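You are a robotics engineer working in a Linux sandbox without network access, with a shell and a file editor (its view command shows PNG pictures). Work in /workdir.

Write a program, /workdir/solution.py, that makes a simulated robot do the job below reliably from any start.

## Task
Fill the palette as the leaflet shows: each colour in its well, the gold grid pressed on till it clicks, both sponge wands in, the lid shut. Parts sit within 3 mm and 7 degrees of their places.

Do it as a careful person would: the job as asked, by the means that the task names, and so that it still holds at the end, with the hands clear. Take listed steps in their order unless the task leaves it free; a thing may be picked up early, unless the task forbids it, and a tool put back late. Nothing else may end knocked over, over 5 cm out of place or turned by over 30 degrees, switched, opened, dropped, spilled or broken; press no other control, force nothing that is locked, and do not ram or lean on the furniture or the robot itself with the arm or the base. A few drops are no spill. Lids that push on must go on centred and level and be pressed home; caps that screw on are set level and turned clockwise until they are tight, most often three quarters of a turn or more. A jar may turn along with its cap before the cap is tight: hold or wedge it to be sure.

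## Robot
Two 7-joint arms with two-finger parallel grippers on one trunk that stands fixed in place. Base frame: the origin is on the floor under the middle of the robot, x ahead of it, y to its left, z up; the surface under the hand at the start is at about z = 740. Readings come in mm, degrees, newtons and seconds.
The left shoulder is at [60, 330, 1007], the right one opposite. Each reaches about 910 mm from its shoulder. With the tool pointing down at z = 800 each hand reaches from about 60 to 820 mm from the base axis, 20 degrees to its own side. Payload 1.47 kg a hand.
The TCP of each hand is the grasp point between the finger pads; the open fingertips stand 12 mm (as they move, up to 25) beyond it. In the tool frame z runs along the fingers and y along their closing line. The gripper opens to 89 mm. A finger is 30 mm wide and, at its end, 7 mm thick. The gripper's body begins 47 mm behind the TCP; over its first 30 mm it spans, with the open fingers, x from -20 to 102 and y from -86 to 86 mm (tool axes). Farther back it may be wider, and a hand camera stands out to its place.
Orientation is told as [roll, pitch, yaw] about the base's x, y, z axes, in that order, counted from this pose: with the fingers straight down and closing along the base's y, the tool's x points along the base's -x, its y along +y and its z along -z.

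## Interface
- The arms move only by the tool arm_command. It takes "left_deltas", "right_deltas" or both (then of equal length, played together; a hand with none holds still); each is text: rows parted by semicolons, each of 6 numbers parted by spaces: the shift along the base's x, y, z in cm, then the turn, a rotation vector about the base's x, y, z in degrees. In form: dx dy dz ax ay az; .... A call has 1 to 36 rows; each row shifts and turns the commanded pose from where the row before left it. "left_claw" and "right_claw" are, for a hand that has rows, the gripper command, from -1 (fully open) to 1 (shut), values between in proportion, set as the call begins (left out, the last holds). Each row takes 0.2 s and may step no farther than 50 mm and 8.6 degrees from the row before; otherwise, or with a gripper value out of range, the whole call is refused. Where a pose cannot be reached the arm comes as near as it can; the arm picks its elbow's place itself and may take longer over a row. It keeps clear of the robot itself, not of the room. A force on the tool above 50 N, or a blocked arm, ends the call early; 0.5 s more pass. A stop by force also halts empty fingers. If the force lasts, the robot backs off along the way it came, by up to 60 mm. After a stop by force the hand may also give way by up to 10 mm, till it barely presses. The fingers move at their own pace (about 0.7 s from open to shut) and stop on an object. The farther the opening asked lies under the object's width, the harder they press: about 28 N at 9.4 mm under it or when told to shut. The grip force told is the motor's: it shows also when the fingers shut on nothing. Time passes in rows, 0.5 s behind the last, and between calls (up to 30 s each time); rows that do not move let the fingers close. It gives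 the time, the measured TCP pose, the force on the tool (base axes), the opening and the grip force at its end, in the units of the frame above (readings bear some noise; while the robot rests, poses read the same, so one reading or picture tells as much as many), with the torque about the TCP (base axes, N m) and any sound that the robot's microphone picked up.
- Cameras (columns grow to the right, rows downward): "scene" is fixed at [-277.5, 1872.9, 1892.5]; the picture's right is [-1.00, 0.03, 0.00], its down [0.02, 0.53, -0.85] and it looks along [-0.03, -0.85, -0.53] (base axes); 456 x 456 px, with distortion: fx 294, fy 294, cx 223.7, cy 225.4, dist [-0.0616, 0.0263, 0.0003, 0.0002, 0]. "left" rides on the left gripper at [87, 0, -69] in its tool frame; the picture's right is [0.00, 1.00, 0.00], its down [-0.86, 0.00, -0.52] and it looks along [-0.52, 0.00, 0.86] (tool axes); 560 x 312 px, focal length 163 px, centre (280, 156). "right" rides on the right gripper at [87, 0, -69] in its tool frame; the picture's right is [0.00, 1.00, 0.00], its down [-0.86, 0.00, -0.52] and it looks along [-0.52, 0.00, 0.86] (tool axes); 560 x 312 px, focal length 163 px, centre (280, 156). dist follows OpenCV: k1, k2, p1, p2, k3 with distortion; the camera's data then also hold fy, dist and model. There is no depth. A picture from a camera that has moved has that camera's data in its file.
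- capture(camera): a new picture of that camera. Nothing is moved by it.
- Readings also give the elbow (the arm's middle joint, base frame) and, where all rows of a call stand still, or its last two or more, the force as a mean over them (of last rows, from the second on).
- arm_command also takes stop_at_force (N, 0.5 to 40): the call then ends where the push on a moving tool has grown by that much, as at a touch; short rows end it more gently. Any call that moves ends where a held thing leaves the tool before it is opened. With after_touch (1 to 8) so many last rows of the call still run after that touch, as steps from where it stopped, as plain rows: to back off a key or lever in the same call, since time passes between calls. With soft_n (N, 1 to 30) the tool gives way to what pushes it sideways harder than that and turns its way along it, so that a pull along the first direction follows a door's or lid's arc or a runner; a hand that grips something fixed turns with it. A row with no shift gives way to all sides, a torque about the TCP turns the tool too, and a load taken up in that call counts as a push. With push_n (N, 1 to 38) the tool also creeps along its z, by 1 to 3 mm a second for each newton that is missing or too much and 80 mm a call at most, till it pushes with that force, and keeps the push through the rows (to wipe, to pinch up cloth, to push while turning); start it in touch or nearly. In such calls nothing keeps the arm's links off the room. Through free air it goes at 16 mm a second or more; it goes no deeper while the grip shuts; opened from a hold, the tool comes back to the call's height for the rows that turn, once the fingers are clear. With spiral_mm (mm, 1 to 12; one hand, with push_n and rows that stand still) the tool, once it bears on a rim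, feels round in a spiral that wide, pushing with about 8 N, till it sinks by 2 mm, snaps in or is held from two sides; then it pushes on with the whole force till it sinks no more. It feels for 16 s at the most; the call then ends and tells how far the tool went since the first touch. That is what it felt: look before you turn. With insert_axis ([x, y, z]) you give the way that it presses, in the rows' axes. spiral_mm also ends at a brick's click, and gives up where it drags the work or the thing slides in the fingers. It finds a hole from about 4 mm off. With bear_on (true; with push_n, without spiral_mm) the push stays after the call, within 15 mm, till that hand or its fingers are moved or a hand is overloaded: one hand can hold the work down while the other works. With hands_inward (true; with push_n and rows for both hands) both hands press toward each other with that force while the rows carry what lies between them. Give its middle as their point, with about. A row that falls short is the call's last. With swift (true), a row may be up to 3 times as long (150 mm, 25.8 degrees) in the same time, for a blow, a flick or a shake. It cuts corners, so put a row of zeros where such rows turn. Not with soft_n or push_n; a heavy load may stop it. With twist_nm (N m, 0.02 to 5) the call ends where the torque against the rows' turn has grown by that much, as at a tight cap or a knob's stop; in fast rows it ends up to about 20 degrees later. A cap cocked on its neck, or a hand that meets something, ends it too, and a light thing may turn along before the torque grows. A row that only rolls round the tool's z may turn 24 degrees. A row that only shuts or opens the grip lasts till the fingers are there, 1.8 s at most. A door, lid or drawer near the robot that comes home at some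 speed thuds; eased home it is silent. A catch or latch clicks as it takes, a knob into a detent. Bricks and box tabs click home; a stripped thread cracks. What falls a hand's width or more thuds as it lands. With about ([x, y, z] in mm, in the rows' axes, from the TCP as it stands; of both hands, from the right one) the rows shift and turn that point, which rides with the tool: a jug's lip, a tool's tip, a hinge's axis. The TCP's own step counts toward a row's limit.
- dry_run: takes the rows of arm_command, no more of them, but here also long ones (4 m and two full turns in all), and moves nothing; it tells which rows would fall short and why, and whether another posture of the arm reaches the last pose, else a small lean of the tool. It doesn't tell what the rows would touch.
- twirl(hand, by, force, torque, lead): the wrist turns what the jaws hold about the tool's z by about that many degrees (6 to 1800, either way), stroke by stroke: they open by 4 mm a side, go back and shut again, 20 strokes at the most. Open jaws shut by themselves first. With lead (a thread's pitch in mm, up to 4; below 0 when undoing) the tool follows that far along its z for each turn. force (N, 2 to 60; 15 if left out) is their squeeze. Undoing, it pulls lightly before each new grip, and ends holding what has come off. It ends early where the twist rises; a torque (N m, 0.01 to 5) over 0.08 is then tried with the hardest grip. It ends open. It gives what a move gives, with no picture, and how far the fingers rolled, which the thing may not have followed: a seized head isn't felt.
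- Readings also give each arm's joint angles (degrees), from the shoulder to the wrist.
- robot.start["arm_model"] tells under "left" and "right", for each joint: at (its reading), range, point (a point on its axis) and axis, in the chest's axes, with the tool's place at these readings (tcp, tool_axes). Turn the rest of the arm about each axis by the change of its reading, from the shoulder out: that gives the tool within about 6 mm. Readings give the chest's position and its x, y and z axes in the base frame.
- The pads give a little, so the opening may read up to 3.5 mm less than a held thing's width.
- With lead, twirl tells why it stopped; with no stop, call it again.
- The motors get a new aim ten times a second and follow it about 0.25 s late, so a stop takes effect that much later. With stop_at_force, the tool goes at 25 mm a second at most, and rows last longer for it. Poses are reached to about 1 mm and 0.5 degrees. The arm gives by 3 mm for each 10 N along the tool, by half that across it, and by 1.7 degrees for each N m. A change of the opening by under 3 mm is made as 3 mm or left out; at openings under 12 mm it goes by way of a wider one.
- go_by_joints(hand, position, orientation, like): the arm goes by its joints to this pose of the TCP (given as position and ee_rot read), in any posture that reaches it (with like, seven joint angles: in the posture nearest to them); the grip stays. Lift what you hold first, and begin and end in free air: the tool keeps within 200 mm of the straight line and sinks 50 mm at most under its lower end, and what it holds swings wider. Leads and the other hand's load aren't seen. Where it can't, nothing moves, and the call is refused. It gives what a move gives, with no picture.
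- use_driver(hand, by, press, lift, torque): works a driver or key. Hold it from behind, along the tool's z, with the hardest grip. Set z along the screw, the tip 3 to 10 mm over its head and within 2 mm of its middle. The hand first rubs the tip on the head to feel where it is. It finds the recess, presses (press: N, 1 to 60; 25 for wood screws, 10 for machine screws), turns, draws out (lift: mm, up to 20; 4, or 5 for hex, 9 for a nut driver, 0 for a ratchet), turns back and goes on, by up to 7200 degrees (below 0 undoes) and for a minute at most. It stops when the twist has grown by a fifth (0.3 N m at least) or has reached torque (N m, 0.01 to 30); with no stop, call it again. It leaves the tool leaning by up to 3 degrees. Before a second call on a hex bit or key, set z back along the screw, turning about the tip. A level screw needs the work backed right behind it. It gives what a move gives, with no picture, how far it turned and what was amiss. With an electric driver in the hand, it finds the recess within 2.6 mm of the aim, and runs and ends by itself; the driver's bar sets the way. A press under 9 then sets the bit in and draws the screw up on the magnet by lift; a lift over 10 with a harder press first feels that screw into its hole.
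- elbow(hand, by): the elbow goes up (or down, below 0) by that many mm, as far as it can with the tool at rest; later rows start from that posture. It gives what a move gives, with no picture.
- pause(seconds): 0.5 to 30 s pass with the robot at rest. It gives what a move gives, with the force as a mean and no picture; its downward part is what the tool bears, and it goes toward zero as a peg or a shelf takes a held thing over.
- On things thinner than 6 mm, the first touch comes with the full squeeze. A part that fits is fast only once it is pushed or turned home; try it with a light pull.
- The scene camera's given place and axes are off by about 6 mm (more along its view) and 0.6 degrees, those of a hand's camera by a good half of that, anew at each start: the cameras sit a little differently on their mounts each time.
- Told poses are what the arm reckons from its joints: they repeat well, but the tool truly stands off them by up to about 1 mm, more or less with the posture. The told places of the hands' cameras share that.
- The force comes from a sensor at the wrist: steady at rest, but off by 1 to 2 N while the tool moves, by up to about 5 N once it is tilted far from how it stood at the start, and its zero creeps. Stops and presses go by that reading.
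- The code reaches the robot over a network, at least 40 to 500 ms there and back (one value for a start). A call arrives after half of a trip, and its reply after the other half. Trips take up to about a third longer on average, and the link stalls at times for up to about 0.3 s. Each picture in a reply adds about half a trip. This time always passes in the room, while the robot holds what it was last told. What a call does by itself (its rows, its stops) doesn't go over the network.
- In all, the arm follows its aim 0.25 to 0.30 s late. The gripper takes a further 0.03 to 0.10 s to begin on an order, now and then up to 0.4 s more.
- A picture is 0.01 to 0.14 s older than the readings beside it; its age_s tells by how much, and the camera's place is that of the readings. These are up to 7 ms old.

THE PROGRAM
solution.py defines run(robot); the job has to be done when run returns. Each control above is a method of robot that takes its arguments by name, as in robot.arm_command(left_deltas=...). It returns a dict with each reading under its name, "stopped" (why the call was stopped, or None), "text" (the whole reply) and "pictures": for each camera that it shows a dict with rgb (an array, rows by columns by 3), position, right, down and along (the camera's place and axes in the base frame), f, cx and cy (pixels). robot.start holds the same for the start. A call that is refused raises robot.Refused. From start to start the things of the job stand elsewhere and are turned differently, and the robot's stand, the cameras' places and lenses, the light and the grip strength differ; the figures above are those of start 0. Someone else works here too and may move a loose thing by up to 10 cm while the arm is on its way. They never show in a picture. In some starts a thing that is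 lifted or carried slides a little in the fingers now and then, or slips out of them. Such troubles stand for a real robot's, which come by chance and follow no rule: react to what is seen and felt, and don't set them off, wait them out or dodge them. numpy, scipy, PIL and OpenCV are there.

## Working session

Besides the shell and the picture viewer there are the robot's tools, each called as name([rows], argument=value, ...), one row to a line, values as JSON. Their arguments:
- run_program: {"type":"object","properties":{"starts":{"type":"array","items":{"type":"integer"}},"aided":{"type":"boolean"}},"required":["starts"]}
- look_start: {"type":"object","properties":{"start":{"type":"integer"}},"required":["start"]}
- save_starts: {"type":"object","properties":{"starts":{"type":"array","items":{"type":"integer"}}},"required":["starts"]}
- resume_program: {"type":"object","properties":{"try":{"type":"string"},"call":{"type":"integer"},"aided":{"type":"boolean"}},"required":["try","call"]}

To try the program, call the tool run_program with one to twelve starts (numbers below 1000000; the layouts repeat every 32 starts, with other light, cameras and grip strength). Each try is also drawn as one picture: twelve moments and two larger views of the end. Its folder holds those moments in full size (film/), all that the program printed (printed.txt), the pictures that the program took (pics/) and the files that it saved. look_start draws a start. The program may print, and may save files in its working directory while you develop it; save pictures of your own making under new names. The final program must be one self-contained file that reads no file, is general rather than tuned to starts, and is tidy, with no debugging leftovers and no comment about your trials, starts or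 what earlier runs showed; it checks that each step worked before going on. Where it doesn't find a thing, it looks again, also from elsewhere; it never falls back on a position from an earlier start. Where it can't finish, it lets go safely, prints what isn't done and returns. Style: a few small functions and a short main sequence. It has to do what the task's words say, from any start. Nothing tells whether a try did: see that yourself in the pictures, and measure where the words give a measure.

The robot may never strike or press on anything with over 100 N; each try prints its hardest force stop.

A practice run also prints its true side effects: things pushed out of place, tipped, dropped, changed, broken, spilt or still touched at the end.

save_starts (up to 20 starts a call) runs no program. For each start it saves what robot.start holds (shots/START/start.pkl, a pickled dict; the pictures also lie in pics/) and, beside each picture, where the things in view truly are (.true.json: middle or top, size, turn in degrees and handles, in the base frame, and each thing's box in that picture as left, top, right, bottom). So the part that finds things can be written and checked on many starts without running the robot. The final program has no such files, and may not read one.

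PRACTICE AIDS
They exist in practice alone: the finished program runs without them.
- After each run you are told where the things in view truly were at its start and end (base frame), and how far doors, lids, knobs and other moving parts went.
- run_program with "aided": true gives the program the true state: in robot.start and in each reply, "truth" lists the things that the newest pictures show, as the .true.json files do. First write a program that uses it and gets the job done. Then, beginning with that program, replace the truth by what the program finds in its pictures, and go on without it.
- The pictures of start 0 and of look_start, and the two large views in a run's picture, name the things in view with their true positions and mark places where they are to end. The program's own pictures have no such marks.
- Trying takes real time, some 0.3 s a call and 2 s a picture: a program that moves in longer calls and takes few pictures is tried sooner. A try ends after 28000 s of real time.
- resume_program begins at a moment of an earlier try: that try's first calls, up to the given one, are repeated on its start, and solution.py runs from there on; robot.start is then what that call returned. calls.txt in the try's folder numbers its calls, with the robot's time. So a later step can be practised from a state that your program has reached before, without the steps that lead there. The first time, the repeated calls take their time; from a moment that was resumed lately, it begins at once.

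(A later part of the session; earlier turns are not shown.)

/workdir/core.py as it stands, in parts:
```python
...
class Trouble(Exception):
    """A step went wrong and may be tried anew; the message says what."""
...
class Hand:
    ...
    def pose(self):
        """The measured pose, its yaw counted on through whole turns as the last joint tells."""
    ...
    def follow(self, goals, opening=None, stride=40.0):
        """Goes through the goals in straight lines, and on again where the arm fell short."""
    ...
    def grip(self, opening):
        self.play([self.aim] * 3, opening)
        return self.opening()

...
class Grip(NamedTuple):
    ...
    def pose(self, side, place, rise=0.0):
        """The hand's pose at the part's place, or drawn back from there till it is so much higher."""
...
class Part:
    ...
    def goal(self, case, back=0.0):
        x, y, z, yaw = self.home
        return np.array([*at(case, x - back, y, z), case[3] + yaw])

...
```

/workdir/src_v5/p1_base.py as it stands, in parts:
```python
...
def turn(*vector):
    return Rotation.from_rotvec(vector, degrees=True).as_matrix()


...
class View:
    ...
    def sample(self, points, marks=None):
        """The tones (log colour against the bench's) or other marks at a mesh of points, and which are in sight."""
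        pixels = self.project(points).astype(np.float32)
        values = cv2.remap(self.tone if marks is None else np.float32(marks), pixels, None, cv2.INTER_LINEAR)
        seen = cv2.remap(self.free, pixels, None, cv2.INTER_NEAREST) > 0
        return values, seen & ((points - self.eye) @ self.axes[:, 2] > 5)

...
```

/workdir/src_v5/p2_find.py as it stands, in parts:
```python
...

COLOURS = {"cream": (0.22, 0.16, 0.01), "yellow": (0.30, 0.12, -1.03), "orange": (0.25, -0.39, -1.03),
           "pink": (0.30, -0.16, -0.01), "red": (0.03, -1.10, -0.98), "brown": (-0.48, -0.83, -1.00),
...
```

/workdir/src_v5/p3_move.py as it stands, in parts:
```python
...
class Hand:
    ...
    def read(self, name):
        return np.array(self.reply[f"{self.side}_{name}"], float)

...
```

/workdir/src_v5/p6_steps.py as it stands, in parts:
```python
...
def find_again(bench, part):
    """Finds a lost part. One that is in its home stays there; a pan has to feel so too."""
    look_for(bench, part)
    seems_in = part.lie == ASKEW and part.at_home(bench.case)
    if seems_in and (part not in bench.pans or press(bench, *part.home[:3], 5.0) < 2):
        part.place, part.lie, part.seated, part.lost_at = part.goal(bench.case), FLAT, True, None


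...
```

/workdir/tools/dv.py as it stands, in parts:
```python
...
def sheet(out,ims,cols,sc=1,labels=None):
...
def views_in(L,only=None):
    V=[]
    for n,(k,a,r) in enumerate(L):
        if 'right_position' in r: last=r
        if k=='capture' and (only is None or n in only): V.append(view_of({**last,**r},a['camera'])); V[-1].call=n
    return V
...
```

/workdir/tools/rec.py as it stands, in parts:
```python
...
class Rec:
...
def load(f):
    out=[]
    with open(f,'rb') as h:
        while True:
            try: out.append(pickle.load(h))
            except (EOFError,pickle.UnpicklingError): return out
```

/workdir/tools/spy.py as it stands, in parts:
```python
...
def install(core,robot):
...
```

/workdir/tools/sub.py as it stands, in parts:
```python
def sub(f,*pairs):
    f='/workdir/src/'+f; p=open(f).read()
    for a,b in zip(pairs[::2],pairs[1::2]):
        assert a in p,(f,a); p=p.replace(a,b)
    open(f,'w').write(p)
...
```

```bash
cd /workdir; cat tools/tru.py; cat > tools/t53.py <<'E'
import glob,re,sys
sys.path.insert(0,'tools')
from rec import load
for f in sorted(glob.glob('runs/0[23]*/trace.txt')):
    T=open(f).read().split('\n'); L=None
    for i,l in enumerate(T):
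        if l.startswith('# > press') and l.endswith('5.00'):
            j=next((k for k in range(i,len(T)) if T[k].startswith('# < press')),None)
            if j is None: continue
            name=T[i-1].split('None ')[1].split('@')[0].split()[0] if 'look_for' in T[i-1] else '?'
            n=int(T[j-1].split()[0])
            L=L or load(f.replace('trace.txt','log.pkl'))
            tr=lambda n:[(t['centre'],t.get('tilt'),) for t in L[n][2].get('truth',[]) if t['name'].startswith(name)]
            print(f.split('/')[1],n,T[i-1][15:].split('cpu')[0],T[j].split('cpu')[0][2:],tr(n-4),tr(n))
E
python tools/t53.py
```

```text
import sys; sys.path[:0]=['/workdir/tools']
from rec import load
L=load(f'/workdir/runs/{sys.argv[1]}/log.pkl'); last=None
for n,(k,a,r) in enumerate(L):
    for t in r.get('truth',[]):
        if t['name'].startswith(sys.argv[2]):
            d=(t['centre'],t.get('yaw'),t.get('tilt'),t.get('now'))
            if d!=last and (len(sys.argv)<4 or int(sys.argv[3])<=n<=int(sys.argv[4])): print(n,*[x for x in d if x is not None],end=' | ')
            last=d
print()
028_start213 162 ne pink pan@[535.6, -32.8, 756.0, 0.0] askew  < press -0.50   [([536.0, -31.0, 752.0], 0)] [([536.0, -32.0, 752.0], 0)]
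035_start1043 496 ne cream pan@[574.0, -32.9, 756.0, 0.0] askew  < press -0.50   [([574.0, -32.0, 752.0], 0)] [([573.0, -32.0, 752.0], 0)]
035_start1043 535 ne yellow pan@[573.5, -71.2, 760.0, 0.0] askew  < press -0.50   [([573.0, -70.0, 752.0], 0)] [([574.0, -70.0, 752.0], 0)]
035_start1043 732 ne yellow pan@[574.0, -71.6, 760.0, 0.0] askew  < press -0.60   [([574.0, -71.0, 752.0], 0)] [([574.0, -71.0, 752.0], 0)]
035_start1043 749 ne yellow pan@[574.6, -71.6, 758.0, 0.0] askew  < press -0.60   [([574.0, -71.0, 752.0], 0)] [([574.0, -71.0, 752.0], 0)]
035_start1043 766 ne yellow pan@[574.8, -71.6, 758.0, 0.0] askew  < press -0.50   [([574.0, -71.0, 752.0], 0)] [([574.0, -71.0, 752.0], 0)]
035_start1043 783 ne yellow pan@[574.1, -71.4, 760.0, 0.0] askew  < press -0.50   [([574.0, -71.0, 752.0], 0)] [([574.0, -70.0, 752.0], 0)]
035_start1043 800 ne orange pan@[575.0, -109.6, 760.0, 0.0] askew  < press -0.60   [([574.0, -109.0, 752.0], 0)] [([574.0, -109.0, 752.0], 0)]
035_start1043 817 ne yellow pan@[573.9, -71.5, 760.0, 0.0] askew  < press -0.60   [([574.0, -70.0, 752.0], 0)] [([574.0, -70.0, 752.0], 0)]
035_start1043 834 ne yellow pan@[574.5, -71.4, 760.0, 0.0] askew  < press -0.70   [([574.0, -70.0, 752.0], 0)] [([574.0, -70.0, 752.0], 0)]
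035_start1043 851 ne pink pan@[537.0, -33.6, 760.0, 0.0] askew  < press -0.50   [([536.0, -32.0, 752.0], 0)] [([536.0, -32.0, 752.0], 0)]
035_start1043 945 ne yellow pan@[574.5, -71.4, 760.0, 0.0] askew  < press -0.40   [([574.0, -70.0, 752.0], 0)] [([574.0, -70.0, 752.0], 0)]
035_start1043 962 ne yellow pan@[574.7, -71.3, 760.0, 0.0] askew  < press -0.40   [([574.0, -70.0, 752.0], 0)] [([574.0, -70.0, 752.0], 0)]
035_start1043 979 ne yellow pan@[574.2, -71.3, 760.0, 0.0] askew  < press -0.50   [([574.0, -70.0, 752.0], 0)] [([574.0, -70.0, 752.0], 0)]
035_start1043 996 ne yellow pan@[574.8, -70.4, 760.0, 0.0] askew  < press -0.60   [([574.0, -70.0, 752.0], 0)] [([574.0, -70.0, 752.0], 0)]
035_start1043 1013 ne yellow pan@[574.2, -70.4, 760.0, 0.0] askew  < press -0.30   [([574.0, -70.0, 752.0], 0)] [([574.0, -70.0, 752.0], 0)]
035_start1043 1031 ne yellow pan@[574.3, -70.7, 760.0, 0.0] askew  < press -0.50   [([574.0, -70.0, 752.0], 0)] [([574.0, -70.0, 752.0], 0)]
035_start1043 1048 ne yellow pan@[574.2, -70.4, 760.0, 0.0] askew  < press -0.60   [([574.0, -70.0, 752.0], 0)] [([574.0, -70.0, 752.0], 0)]
035_start1043 1065 ne yellow pan@[575.0, -71.4, 760.0, 0.0] askew  < press -0.40   [([574.0, -70.0, 752.0], 0)] [([574.0, -70.0, 752.0], 0)]
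035_start1043 1082 ne yellow pan@[574.0, -70.5, 760.0, 0.0] askew  < press -0.50   [([574.0, -70.0, 752.0], 0)] [([574.0, -70.0, 752.0], 0)]
035_start1043 1099 ne yellow pan@[574.3, -70.4, 760.0, 0.0] askew  < press -0.60   [([574.0, -70.0, 752.0], 0)] [([574.0, -70.0, 752.0], 0)]
035_start1071 204 ne pink pan@[435.1, -37.2, 758.0, 6.0] askew  < press 1.50   [([436.0, -37.0, 754.0], 8)] [([436.0, -37.0, 754.0], 8)]
```

```bash
cd /workdir; cat tools/stagesol.py; cat tools/score.py
```

```text
import sys,time; sys.path[:0]=['/workdir','/workdir/tools']
import core, numpy as np
from rec import Rec
import spy, stage
def run(robot):
    robot=Rec(robot); spy.install(core,robot); stage.install(core,robot,dict(Pan=0.3,Grid=0.8,Wand=0.7),7,0.4)
    core.run(robot)
"""judge aided runs by the last truth in their logs"""
import sys,glob; sys.path[:0]=['/workdir/tools']
from rec import load
import numpy as np
for d in sorted(g for a in sys.argv[1:] for g in glob.glob(f'/workdir/runs/{a}')):
    L=load(d+'/log.pkl'); h=' '.join(str(r.get('heard')) for k,a,r in L if r.get('heard'))
    F=max(np.linalg.norm(r[s+'_contact_force']) for k,a,r in L for s in('left','right') if s+'_contact_force' in r)
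    print(d.split('/')[-1],len(L),'maxF %.0f'%F,{w:h.count(w) for w in('snap','click','thud','crack')})
```

```bash
cd /workdir; cat tools/stage.py; sed -n 1,60p <(grep -n "look_for\|PRINT" runs/028_start213/trace.txt | cut -c1-150)
```

```text
"""dev: stages drops of held parts, to exercise the recovery"""
import numpy as np
def install(core,robot,chance,most=8,flip=0.0):
    from core import Trouble,Hand,Bench,along,make_pose,at,for_arm,TABLE
    rng=np.random.default_rng(int(abs(robot.start['right_position'][0])*10+abs(robot.start['left_position'][1])*1000)+int(robot.start['pictures']['left']['rgb'][100,100].sum()))
    seat=core.seat; n=[0]; done={}
    def s2(bench,hand,grip):
        part=hand.load[0]; kind=type(part).__name__
        if n[0]<most and done.get(part.name,0)<1 and rng.random()<chance[kind]:
            done[part.name]=1; n[0]+=1
            spots=[at(bench.case,rng.uniform(-110,60),rng.uniform(-100,100))]*4
            if kind=='Grid': spots=[at(bench.case,rng.uniform(-130,-10),rng.uniform(-140,140))]
            if kind=='Pan':
                spots+=[at(bench.grid.place,*rng.uniform(-65,65,2))]*2+[at(bench.rest[0],*rng.uniform(-40,40,2))]
                spots+=[at(p.place,*rng.uniform(-20,20,2)) for p in bench.pans if p.place is not None and not p.seated][:1]
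            spot=spots[rng.integers(len(spots))]
            goal=hand.aim.copy(); goal[:2]=spot[:2]; goal[2]=TABLE+rng.uniform(70,100)
            for k in range(20):
                g=goal.copy(); g[3]+=rng.uniform(-60,60)*(1+k/5); g[4:]=rng.uniform(-1,1,2)*(25 if kind=='Pan' else 4)*(rng.random()<flip)
                g=for_arm(hand.side,g)
                if hand.room(g,bench.all_things(),part.approach+10)[0]>8 and bench.way(hand,g) is not None:
                    bench.fly(hand,g); hand.grip(part.approach+4)
                    core.print('STAGED drop',part.name,g.round())
                    raise Trouble('staged')
        return seat(bench,hand,grip)
    core.seat=s2
241:# PRINT the pink pan does not go in
247:# > look_for . pink pan@None
257:# < look_for None pink pan@[535.6, -32.8, 756.0, 0.0] askew cpu 6.6
280:# PRINT the right hand was stopped in row 8 (right hand): the held thing left the tool
286:# > look_for . red pan@None
296:# < look_for None red pan@[467.6, -220.0, 748.0, 54.0] flat cpu 7.0
361:# PRINT the brown pan has moved in the fingers
```

```bash
cd /workdir; cat > tools/rimsol.py <<'E'
import sys,time; sys.path[:0]=['/workdir','/workdir/tools']
import core, numpy as np
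from rec import Rec
import spy
def run(robot):
    robot=Rec(robot); spy.install(core,robot)
    rng=np.random.default_rng(int(abs(robot.start['right_position'][0])*10+abs(robot.start['left_position'][1])*1000))
    low=core.lower_home; done=set()
    def l2(bench,hand,part,grip):
        if part in bench.pans[3:] and part.name not in done:
            done.add(part.name)
            g=grip.pose(hand.side,part.goal(bench.case),core.CLEARANCE)
            r,a=rng.uniform(2,9),rng.uniform(0,6.28); d=np.array([r*np.cos(a),r*np.sin(a),0,rng.normal()*3,0,0])
            hand.follow([g+d]); hand.grip(36)
            core.print('STAGED drop',part.name,d.round()[[0,1,3]])
            raise core.Trouble('staged')
        return low(bench,hand,part,grip)
    core.lower_home=l2
    core.run(robot)
E
python - <<'E'
import sys; sys.path.insert(0,'tools')
from sub import *
sub('p6_steps.py','5.0) < 2):','5.0) < 0.8):')
E
cp tools/rimsol.py solution.py; python tools/dv.py
```

```text
(no output)
```

run_program(starts=[1102,1103,1104], aided=true)

```text
start 1102: the program ran to its end; ended at 1050 s after 559 calls; force stops 0; side effects: none; picture: runs/038_start1102/film.png
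truly, at the start (base frame, mm): cream colour pan middle [341.0, 63.0, 744.0], turned -143.0 degrees; yellow colour pan middle [374.0, -332.0, 744.0], turned 86.0 degrees; orange colour pan middle [624.0, -208.0, 744.0], turned -46.0 degrees; pink colour pan middle [446.0, 242.0, 744.0], turned 144.0 degrees; red colour pan middle [358.0, -195.0, 744.0], turned -140.0 degrees; brown colour pan middle [502.0, -228.0, 744.0], turned -115.0 degrees; green colour pan middle [332.0, 0.0, 744.0], turned -149.0 degrees; blue colour pan middle [454.0, 70.0, 744.0], turned 36.0 degrees; purple colour pan middle [533.0, 241.0, 744.0], turned 65.0 degrees; sponge wand middle [481.0, -318.0, 755.0], turned 172.0 degrees; sponge wand middle [524.0, -324.0, 755.0], turned 172.0 degrees; gold grid middle [570.0, 125.0, 744.0], turned 175.0 degrees; serum bottle middle [476.0, 300.0, 778.0], turned -84.0 degrees; cream jar middle [411.0, 300.0, 760.0], turned -84.0 degrees; balm stick middle [346.0, 300.0, 771.0], turned -84.0 degrees; soap carton middle [546.0, 300.0, 765.0], turned -84.0 degrees
truly, at the end (base frame, mm): cream colour pan middle [575.0, -32.0, 752.0], turned -90.0 degrees; yellow colour pan middle [574.0, -70.0, 752.0], turned -180.0 degrees; orange colour pan middle [574.0, -107.0, 752.0], turned 0.0 degrees; pink colour pan middle [536.0, -31.0, 752.0], turned -180.0 degrees; red colour pan middle [537.0, -69.0, 752.0], turned -90.0 degrees; brown colour pan middle [536.0, -108.0, 752.0], turned -90.0 degrees; green colour pan middle [498.0, -32.0, 752.0], turned -91.0 degrees; blue colour pan middle [499.0, -70.0, 752.0], turned 91.0 degrees; purple colour pan middle [498.0, -108.0, 752.0], turned 90.0 degrees; sponge wand middle [451.0, -71.0, 754.0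], turned -180.0 degrees; sponge wand middle [466.0, -71.0, 754.0], turned -180.0 degrees; gold grid middle [537.0, -70.0, 756.0], turned -180.0 degrees; palette lid middle [519.0, -70.0, 762.0], turned to -0.0 degrees (shut 0.0, open 112.0); palette case middle [523.0, -70.0, 754.0], turned -90.0 degrees; balm stick middle [346.0, 300.0, 771.0], turned -84.0 degrees; leaflet middle [830.0, -27.0, 873.0], turned -80.0 degrees
truly, parts that move: palette lid turns from 0 (shut) to 112 (open) degrees: 112 at the start, -0 to 112 on the way, -0 at the end
[122] STAGED drop pink pan [-4. -4.  2.]
[122] staged
[184] STAGED drop red pan [ 3.  1. -2.]
[184] staged
[217] STAGED drop brown pan [-4.  5. -0.]
[217] staged
[279] STAGED drop green pan [ 5.  6. -3.]
[279] staged
[338] STAGED drop blue pan [3. 6. 1.]
[338] staged
[417] STAGED drop purple pan [ 5. -2.  4.]
[417] staged

start 1103: the program ran to its end; ended at 1056 s after 573 calls; force stops 0; side effects: none; picture: runs/038_start1103/film.png
truly, at the start (base frame, mm): cream colour pan middle [621.0, -71.0, 744.0], turned 160.0 degrees; yellow colour pan middle [278.0, -225.0, 744.0], turned 153.0 degrees; orange colour pan middle [247.0, -59.0, 744.0], turned 127.0 degrees; pink colour pan middle [231.0, 125.0, 744.0], turned -179.0 degrees; red colour pan middle [301.0, 26.0, 744.0], turned -55.0 degrees; brown colour pan middle [419.0, 195.0, 744.0], turned 120.0 degrees; green colour pan middle [371.0, -224.0, 744.0], turned 39.0 degrees; blue colour pan middle [241.0, 67.0, 744.0], turned -72.0 degrees; purple colour pan middle [438.0, 119.0, 744.0], turned -148.0 degrees; sponge wand middle [515.0, -275.0, 755.0], turned 164.0 degrees; sponge wand middle [557.0, -287.0, 755.0], turned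 164.0 degrees; gold grid middle [551.0, 154.0, 744.0], turned -3.0 degrees; palette lid middle [531.0, -70.0, 839.0], turned to 112.0 degrees (shut 0.0, open 112.0); toner bottle middle [521.0, 300.0, 785.0], turned -84.0 degrees; soap carton middle [446.0, 300.0, 765.0], turned -84.0 degrees; serum bottle middle [376.0, 300.0, 778.0], turned -84.0 degrees
truly, at the end (base frame, mm): cream colour pan middle [475.0, -31.0, 752.0], turned -180.0 degrees; yellow colour pan middle [475.0, -69.0, 752.0], turned -180.0 degrees; orange colour pan middle [475.0, -108.0, 752.0], turned 90.0 degrees; pink colour pan middle [437.0, -31.0, 752.0], turned -180.0 degrees; red colour pan middle [437.0, -69.0, 752.0], turned 0.0 degrees; brown colour pan middle [437.0, -108.0, 752.0], turned 90.0 degrees; green colour pan middle [399.0, -31.0, 752.0], turned 0.0 degrees; blue colour pan middle [399.0, -70.0, 752.0], turned -90.0 degrees; purple colour pan middle [399.0, -108.0, 752.0], turned -90.0 degrees; sponge wand middle [351.0, -70.0, 754.0], turned -180.0 degrees; sponge wand middle [366.0, -70.0, 754.0], turned -180.0 degrees; gold grid middle [437.0, -70.0, 756.0], turned 0.0 degrees; palette lid middle [419.0, -70.0, 762.0], turned to -0.0 degrees (shut 0.0, open 112.0); palette case middle [423.0, -70.0, 754.0], turned -90.0 degrees; gift tray middle [376.0, 460.0, 758.0], turned -90.0 degrees; serum bottle middle [376.0, 300.0, 778.0], turned -84.0 degrees
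truly, parts that move: palette lid turns from 0 (shut) to 112 (open) degrees: 112 at the start, -0 to 112 on the way, -0 at the end
[128] STAGED drop pink pan [ 2. -2. -2.]
[128] staged
[160] STAGED drop red pan [ 5. -2. -5.]
[160] staged
[180] the fingers missed the red pan
[204] the fingers missed the red pan
[263] STAGED drop brown pan [ 2.  1. -3.]
[263] staged
[289] the fingers missed the brown pan
[320] STAGED drop green pan [-8.  1.  7.]
[320] staged
[380] STAGED drop blue pan [ 3. -2.  3.]
[380] staged
[447] STAGED drop purple pan [-2. -3. -3.]
[447] staged
[475] the right hand was stopped in row 4 (right hand): the held thing left the tool

start 1104: the program ran to its end; ended at 935 s after 471 calls; force stops 0; side effects: none; picture: runs/038_start1104/film.png
truly, at the start (base frame, mm): cream colour pan middle [511.0, 134.0, 744.0], turned -24.0 degrees; yellow colour pan middle [348.0, -168.0, 744.0], turned 114.0 degrees; orange colour pan middle [420.0, -310.0, 744.0], turned -148.0 degrees; pink colour pan middle [379.0, 66.0, 744.0], turned 169.0 degrees; red colour pan middle [675.0, -85.0, 744.0], turned 63.0 degrees; brown colour pan middle [524.0, -220.0, 744.0], turned 111.0 degrees; green colour pan middle [352.0, -92.0, 744.0], turned 117.0 degrees; blue colour pan middle [342.0, -318.0, 744.0], turned -29.0 degrees; purple colour pan middle [396.0, -12.0, 744.0], turned 98.0 degrees; sponge wand middle [616.0, -272.0, 755.0], turned 153.0 degrees; sponge wand middle [655.0, -293.0, 755.0], turned 153.0 degrees; gold grid middle [365.0, 170.0, 744.0], turned 171.0 degrees; serum bottle middle [476.0, 300.0, 778.0], turned -84.0 degrees; cream jar middle [411.0, 300.0, 760.0], turned -84.0 degrees; balm stick middle [346.0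, 300.0, 771.0], turned -84.0 degrees; soap carton middle [546.0, 300.0, 765.0], turned -84.0 degrees
truly, at the end (base frame, mm): cream colour pan middle [575.0, -32.0, 752.0], turned 0.0 degrees; yellow colour pan middle [575.0, -69.0, 752.0], turned -180.0 degrees; orange colour pan middle [575.0, -107.0, 752.0], turned -90.0 degrees; pink colour pan middle [537.0, -31.0, 752.0], turned -180.0 degrees; red colour pan middle [536.0, -69.0, 752.0], turned -180.0 degrees; brown colour pan middle [536.0, -108.0, 752.0], turned -180.0 degrees; green colour pan middle [499.0, -31.0, 752.0], turned -180.0 degrees; blue colour pan middle [499.0, -69.0, 752.0], turned -90.0 degrees; purple colour pan middle [499.0, -108.0, 752.0], turned 90.0 degrees; sponge wand middle [451.0, -70.0, 754.0], turned 0.0 degrees; sponge wand middle [466.0, -70.0, 754.0], turned -180.0 degrees; gold grid middle [537.0, -69.0, 756.0], turned -180.0 degrees; palette lid middle [519.0, -69.0, 762.0], turned to -0.0 degrees (shut 0.0, open 112.0); palette case middle [523.0, -69.0, 754.0], turned -90.0 degrees; balm stick middle [346.0, 300.0, 771.0], turned -84.0 degrees; leaflet middle [822.0, 14.0, 873.0], turned -89.0 degrees
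truly, parts that move: palette lid turns from 0 (shut) to 112 (open) degrees: 112 at the start, -0 to 112 on the way, -0 at the end
[126] STAGED drop pink pan [2. 0. 7.]
[126] staged
[159] STAGED drop red pan [-2.  2. -0.]
[159] staged
[220] STAGED drop brown pan [-5.  6. -5.]
[220] staged
[281] STAGED drop green pan [-4. -0.  1.]
[281] staged
[312] STAGED drop blue pan [ 3. -4.  1.]
[312] staged
[370] STAGED drop purple pan [ 3.  0. -1.]
[370] staged
```

```bash
cd /workdir; sed -i "s#runs/0\[23\]\*/trace.txt#runs/'+sys.argv[1]+'/trace.txt#" tools/t53.py; python tools/t53.py '038*'; python tools/score.py '038*'
```

```text
038_start1102 202 ne red pan@[538.2, -70.2, 758.0, 0.0] askew  < press 0.40   [([536.0, -70.0, 752.0], 0)] [([536.0, -70.0, 752.0], 0)]
038_start1103 146 ne pink pan@[436.3, -30.8, 758.0, 0.0] askew  < press -0.60   [([437.0, -31.0, 752.0], 0)] [([437.0, -31.0, 752.0], 0)]
038_start1103 281 ne brown pan@[437.1, -106.1, 758.0, 84.0] askew  < press 1.80   [([437.0, -106.0, 754.0], 8)] [([436.0, -106.0, 754.0], 8)]
038_start1103 306 ne brown pan@[436.1, -109.1, 756.0, 0.0] askew  < press -0.80   [([435.0, -109.0, 752.0], 0)] [([436.0, -109.0, 752.0], 0)]
038_start1103 398 ne blue pan@[399.8, -70.2, 760.0, 0.0] askew  < press 2.70   [([401.0, -71.0, 754.0], 8)] [([401.0, -70.0, 754.0], 8)]
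038_start1103 465 ne purple pan@[397.4, -106.6, 758.0, 0.0] askew  < press -0.60   [([398.0, -107.0, 752.0], 0)] [([398.0, -108.0, 752.0], 0)]
038_start1104 144 ne pink pan@[536.7, -31.0, 758.0, 0.0] askew  < press -0.20   [([536.0, -31.0, 752.0], 0)] [([536.0, -31.0, 752.0], 0)]
038_start1104 299 ne green pan@[499.3, -30.7, 758.0, 0.0] askew  < press -0.30   [([499.0, -31.0, 752.0], 0)] [([498.0, -31.0, 752.0], 0)]
038_start1104 388 ne purple pan@[499.5, -107.3, 758.0, 0.0] askew  < press -0.20   [([498.0, -108.0, 752.0], 0)] [([498.0, -108.0, 752.0], 0)]
038_start1102 560 maxF 34 {'snap': 1, 'click': 1, 'thud': 0, 'crack': 0}
038_start1103 574 maxF 31 {'snap': 1, 'click': 1, 'thud': 0, 'crack': 0}
038_start1104 472 maxF 33 {'snap': 1, 'click': 1, 'thud': 0, 'crack': 0}
```

```bash
cd /workdir; python - <<'E'
import sys; sys.path.insert(0,'tools')
from sub import *
sub('p6_steps.py','5.0) < 0.8):','5.0) < 1):')
E
cat > tools/t54.py <<'E'
from dv import *
import re
ims=[];lab=[]
for d in sorted(glob.glob('runs/035*')+glob.glob('runs/038*')+glob.glob('runs/029_start30[0-8]')):
    t=[l for l in open(d+'/trace.txt') if l.startswith('# < survey')][0]
    case,leaf=[np.array(eval(x)) for x in re.findall(r'\[[^\]]*\]',t)[:2]]
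    V=views_in(load(d+'/log.pkl'),range(45))[:10]
    u,w=np.meshgrid(np.arange(150,-150,-1.),np.arange(250,0,-1.))
    P=leaf[:3]+np.stack([0*u,u,w],-1)@turn(0,27,0).T@turn(0,0,leaf[3]).T
    best=None
    for v in V:
        val,seen=v.sample(P,v.rgb); sc=(seen*(100/np.linalg.norm(P-v.eye,axis=-1))).mean()
        if best is None or sc>best[0]: best=(sc,val*seen[...,None])
    ims.append(best[1]); lab.append(d.split('start')[1])
sheet('view/a.png',ims,6,0.85,lab)
E
python tools/t54.py
```

```text
(no output)
```

View /workdir/view/a.png

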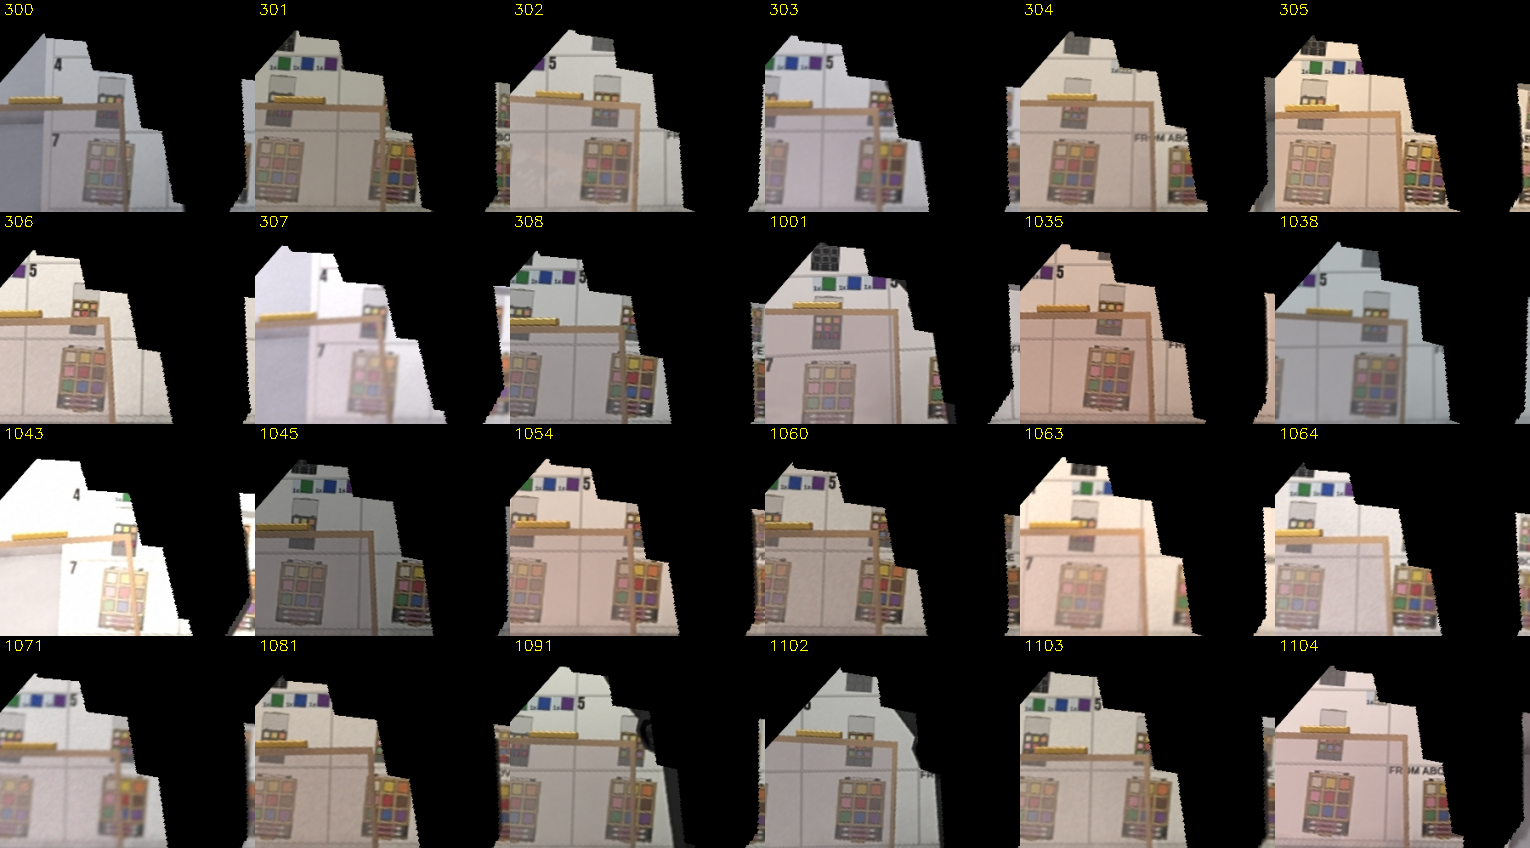

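```bash
cd /workdir; python - <<'E'
import sys; sys.path.insert(0,'tools')
from sub import *
sub('p2_find.py','COLOURS = {"cream"','''# The pans' tones in the leaflet's order: row by row from the hinge, each row from left to right.
COLOURS = {"cream"''')
E
python tools/dv.py; awk 'length>120' core.py; python -m pyflakes core.py 2>&1 | head; cp core.py solution.py; rm -rf src_v5; cp -r src src_v5; wc -l solution.py
```

```text
python3.13: No module named pyflakes
1591 solution.py
```

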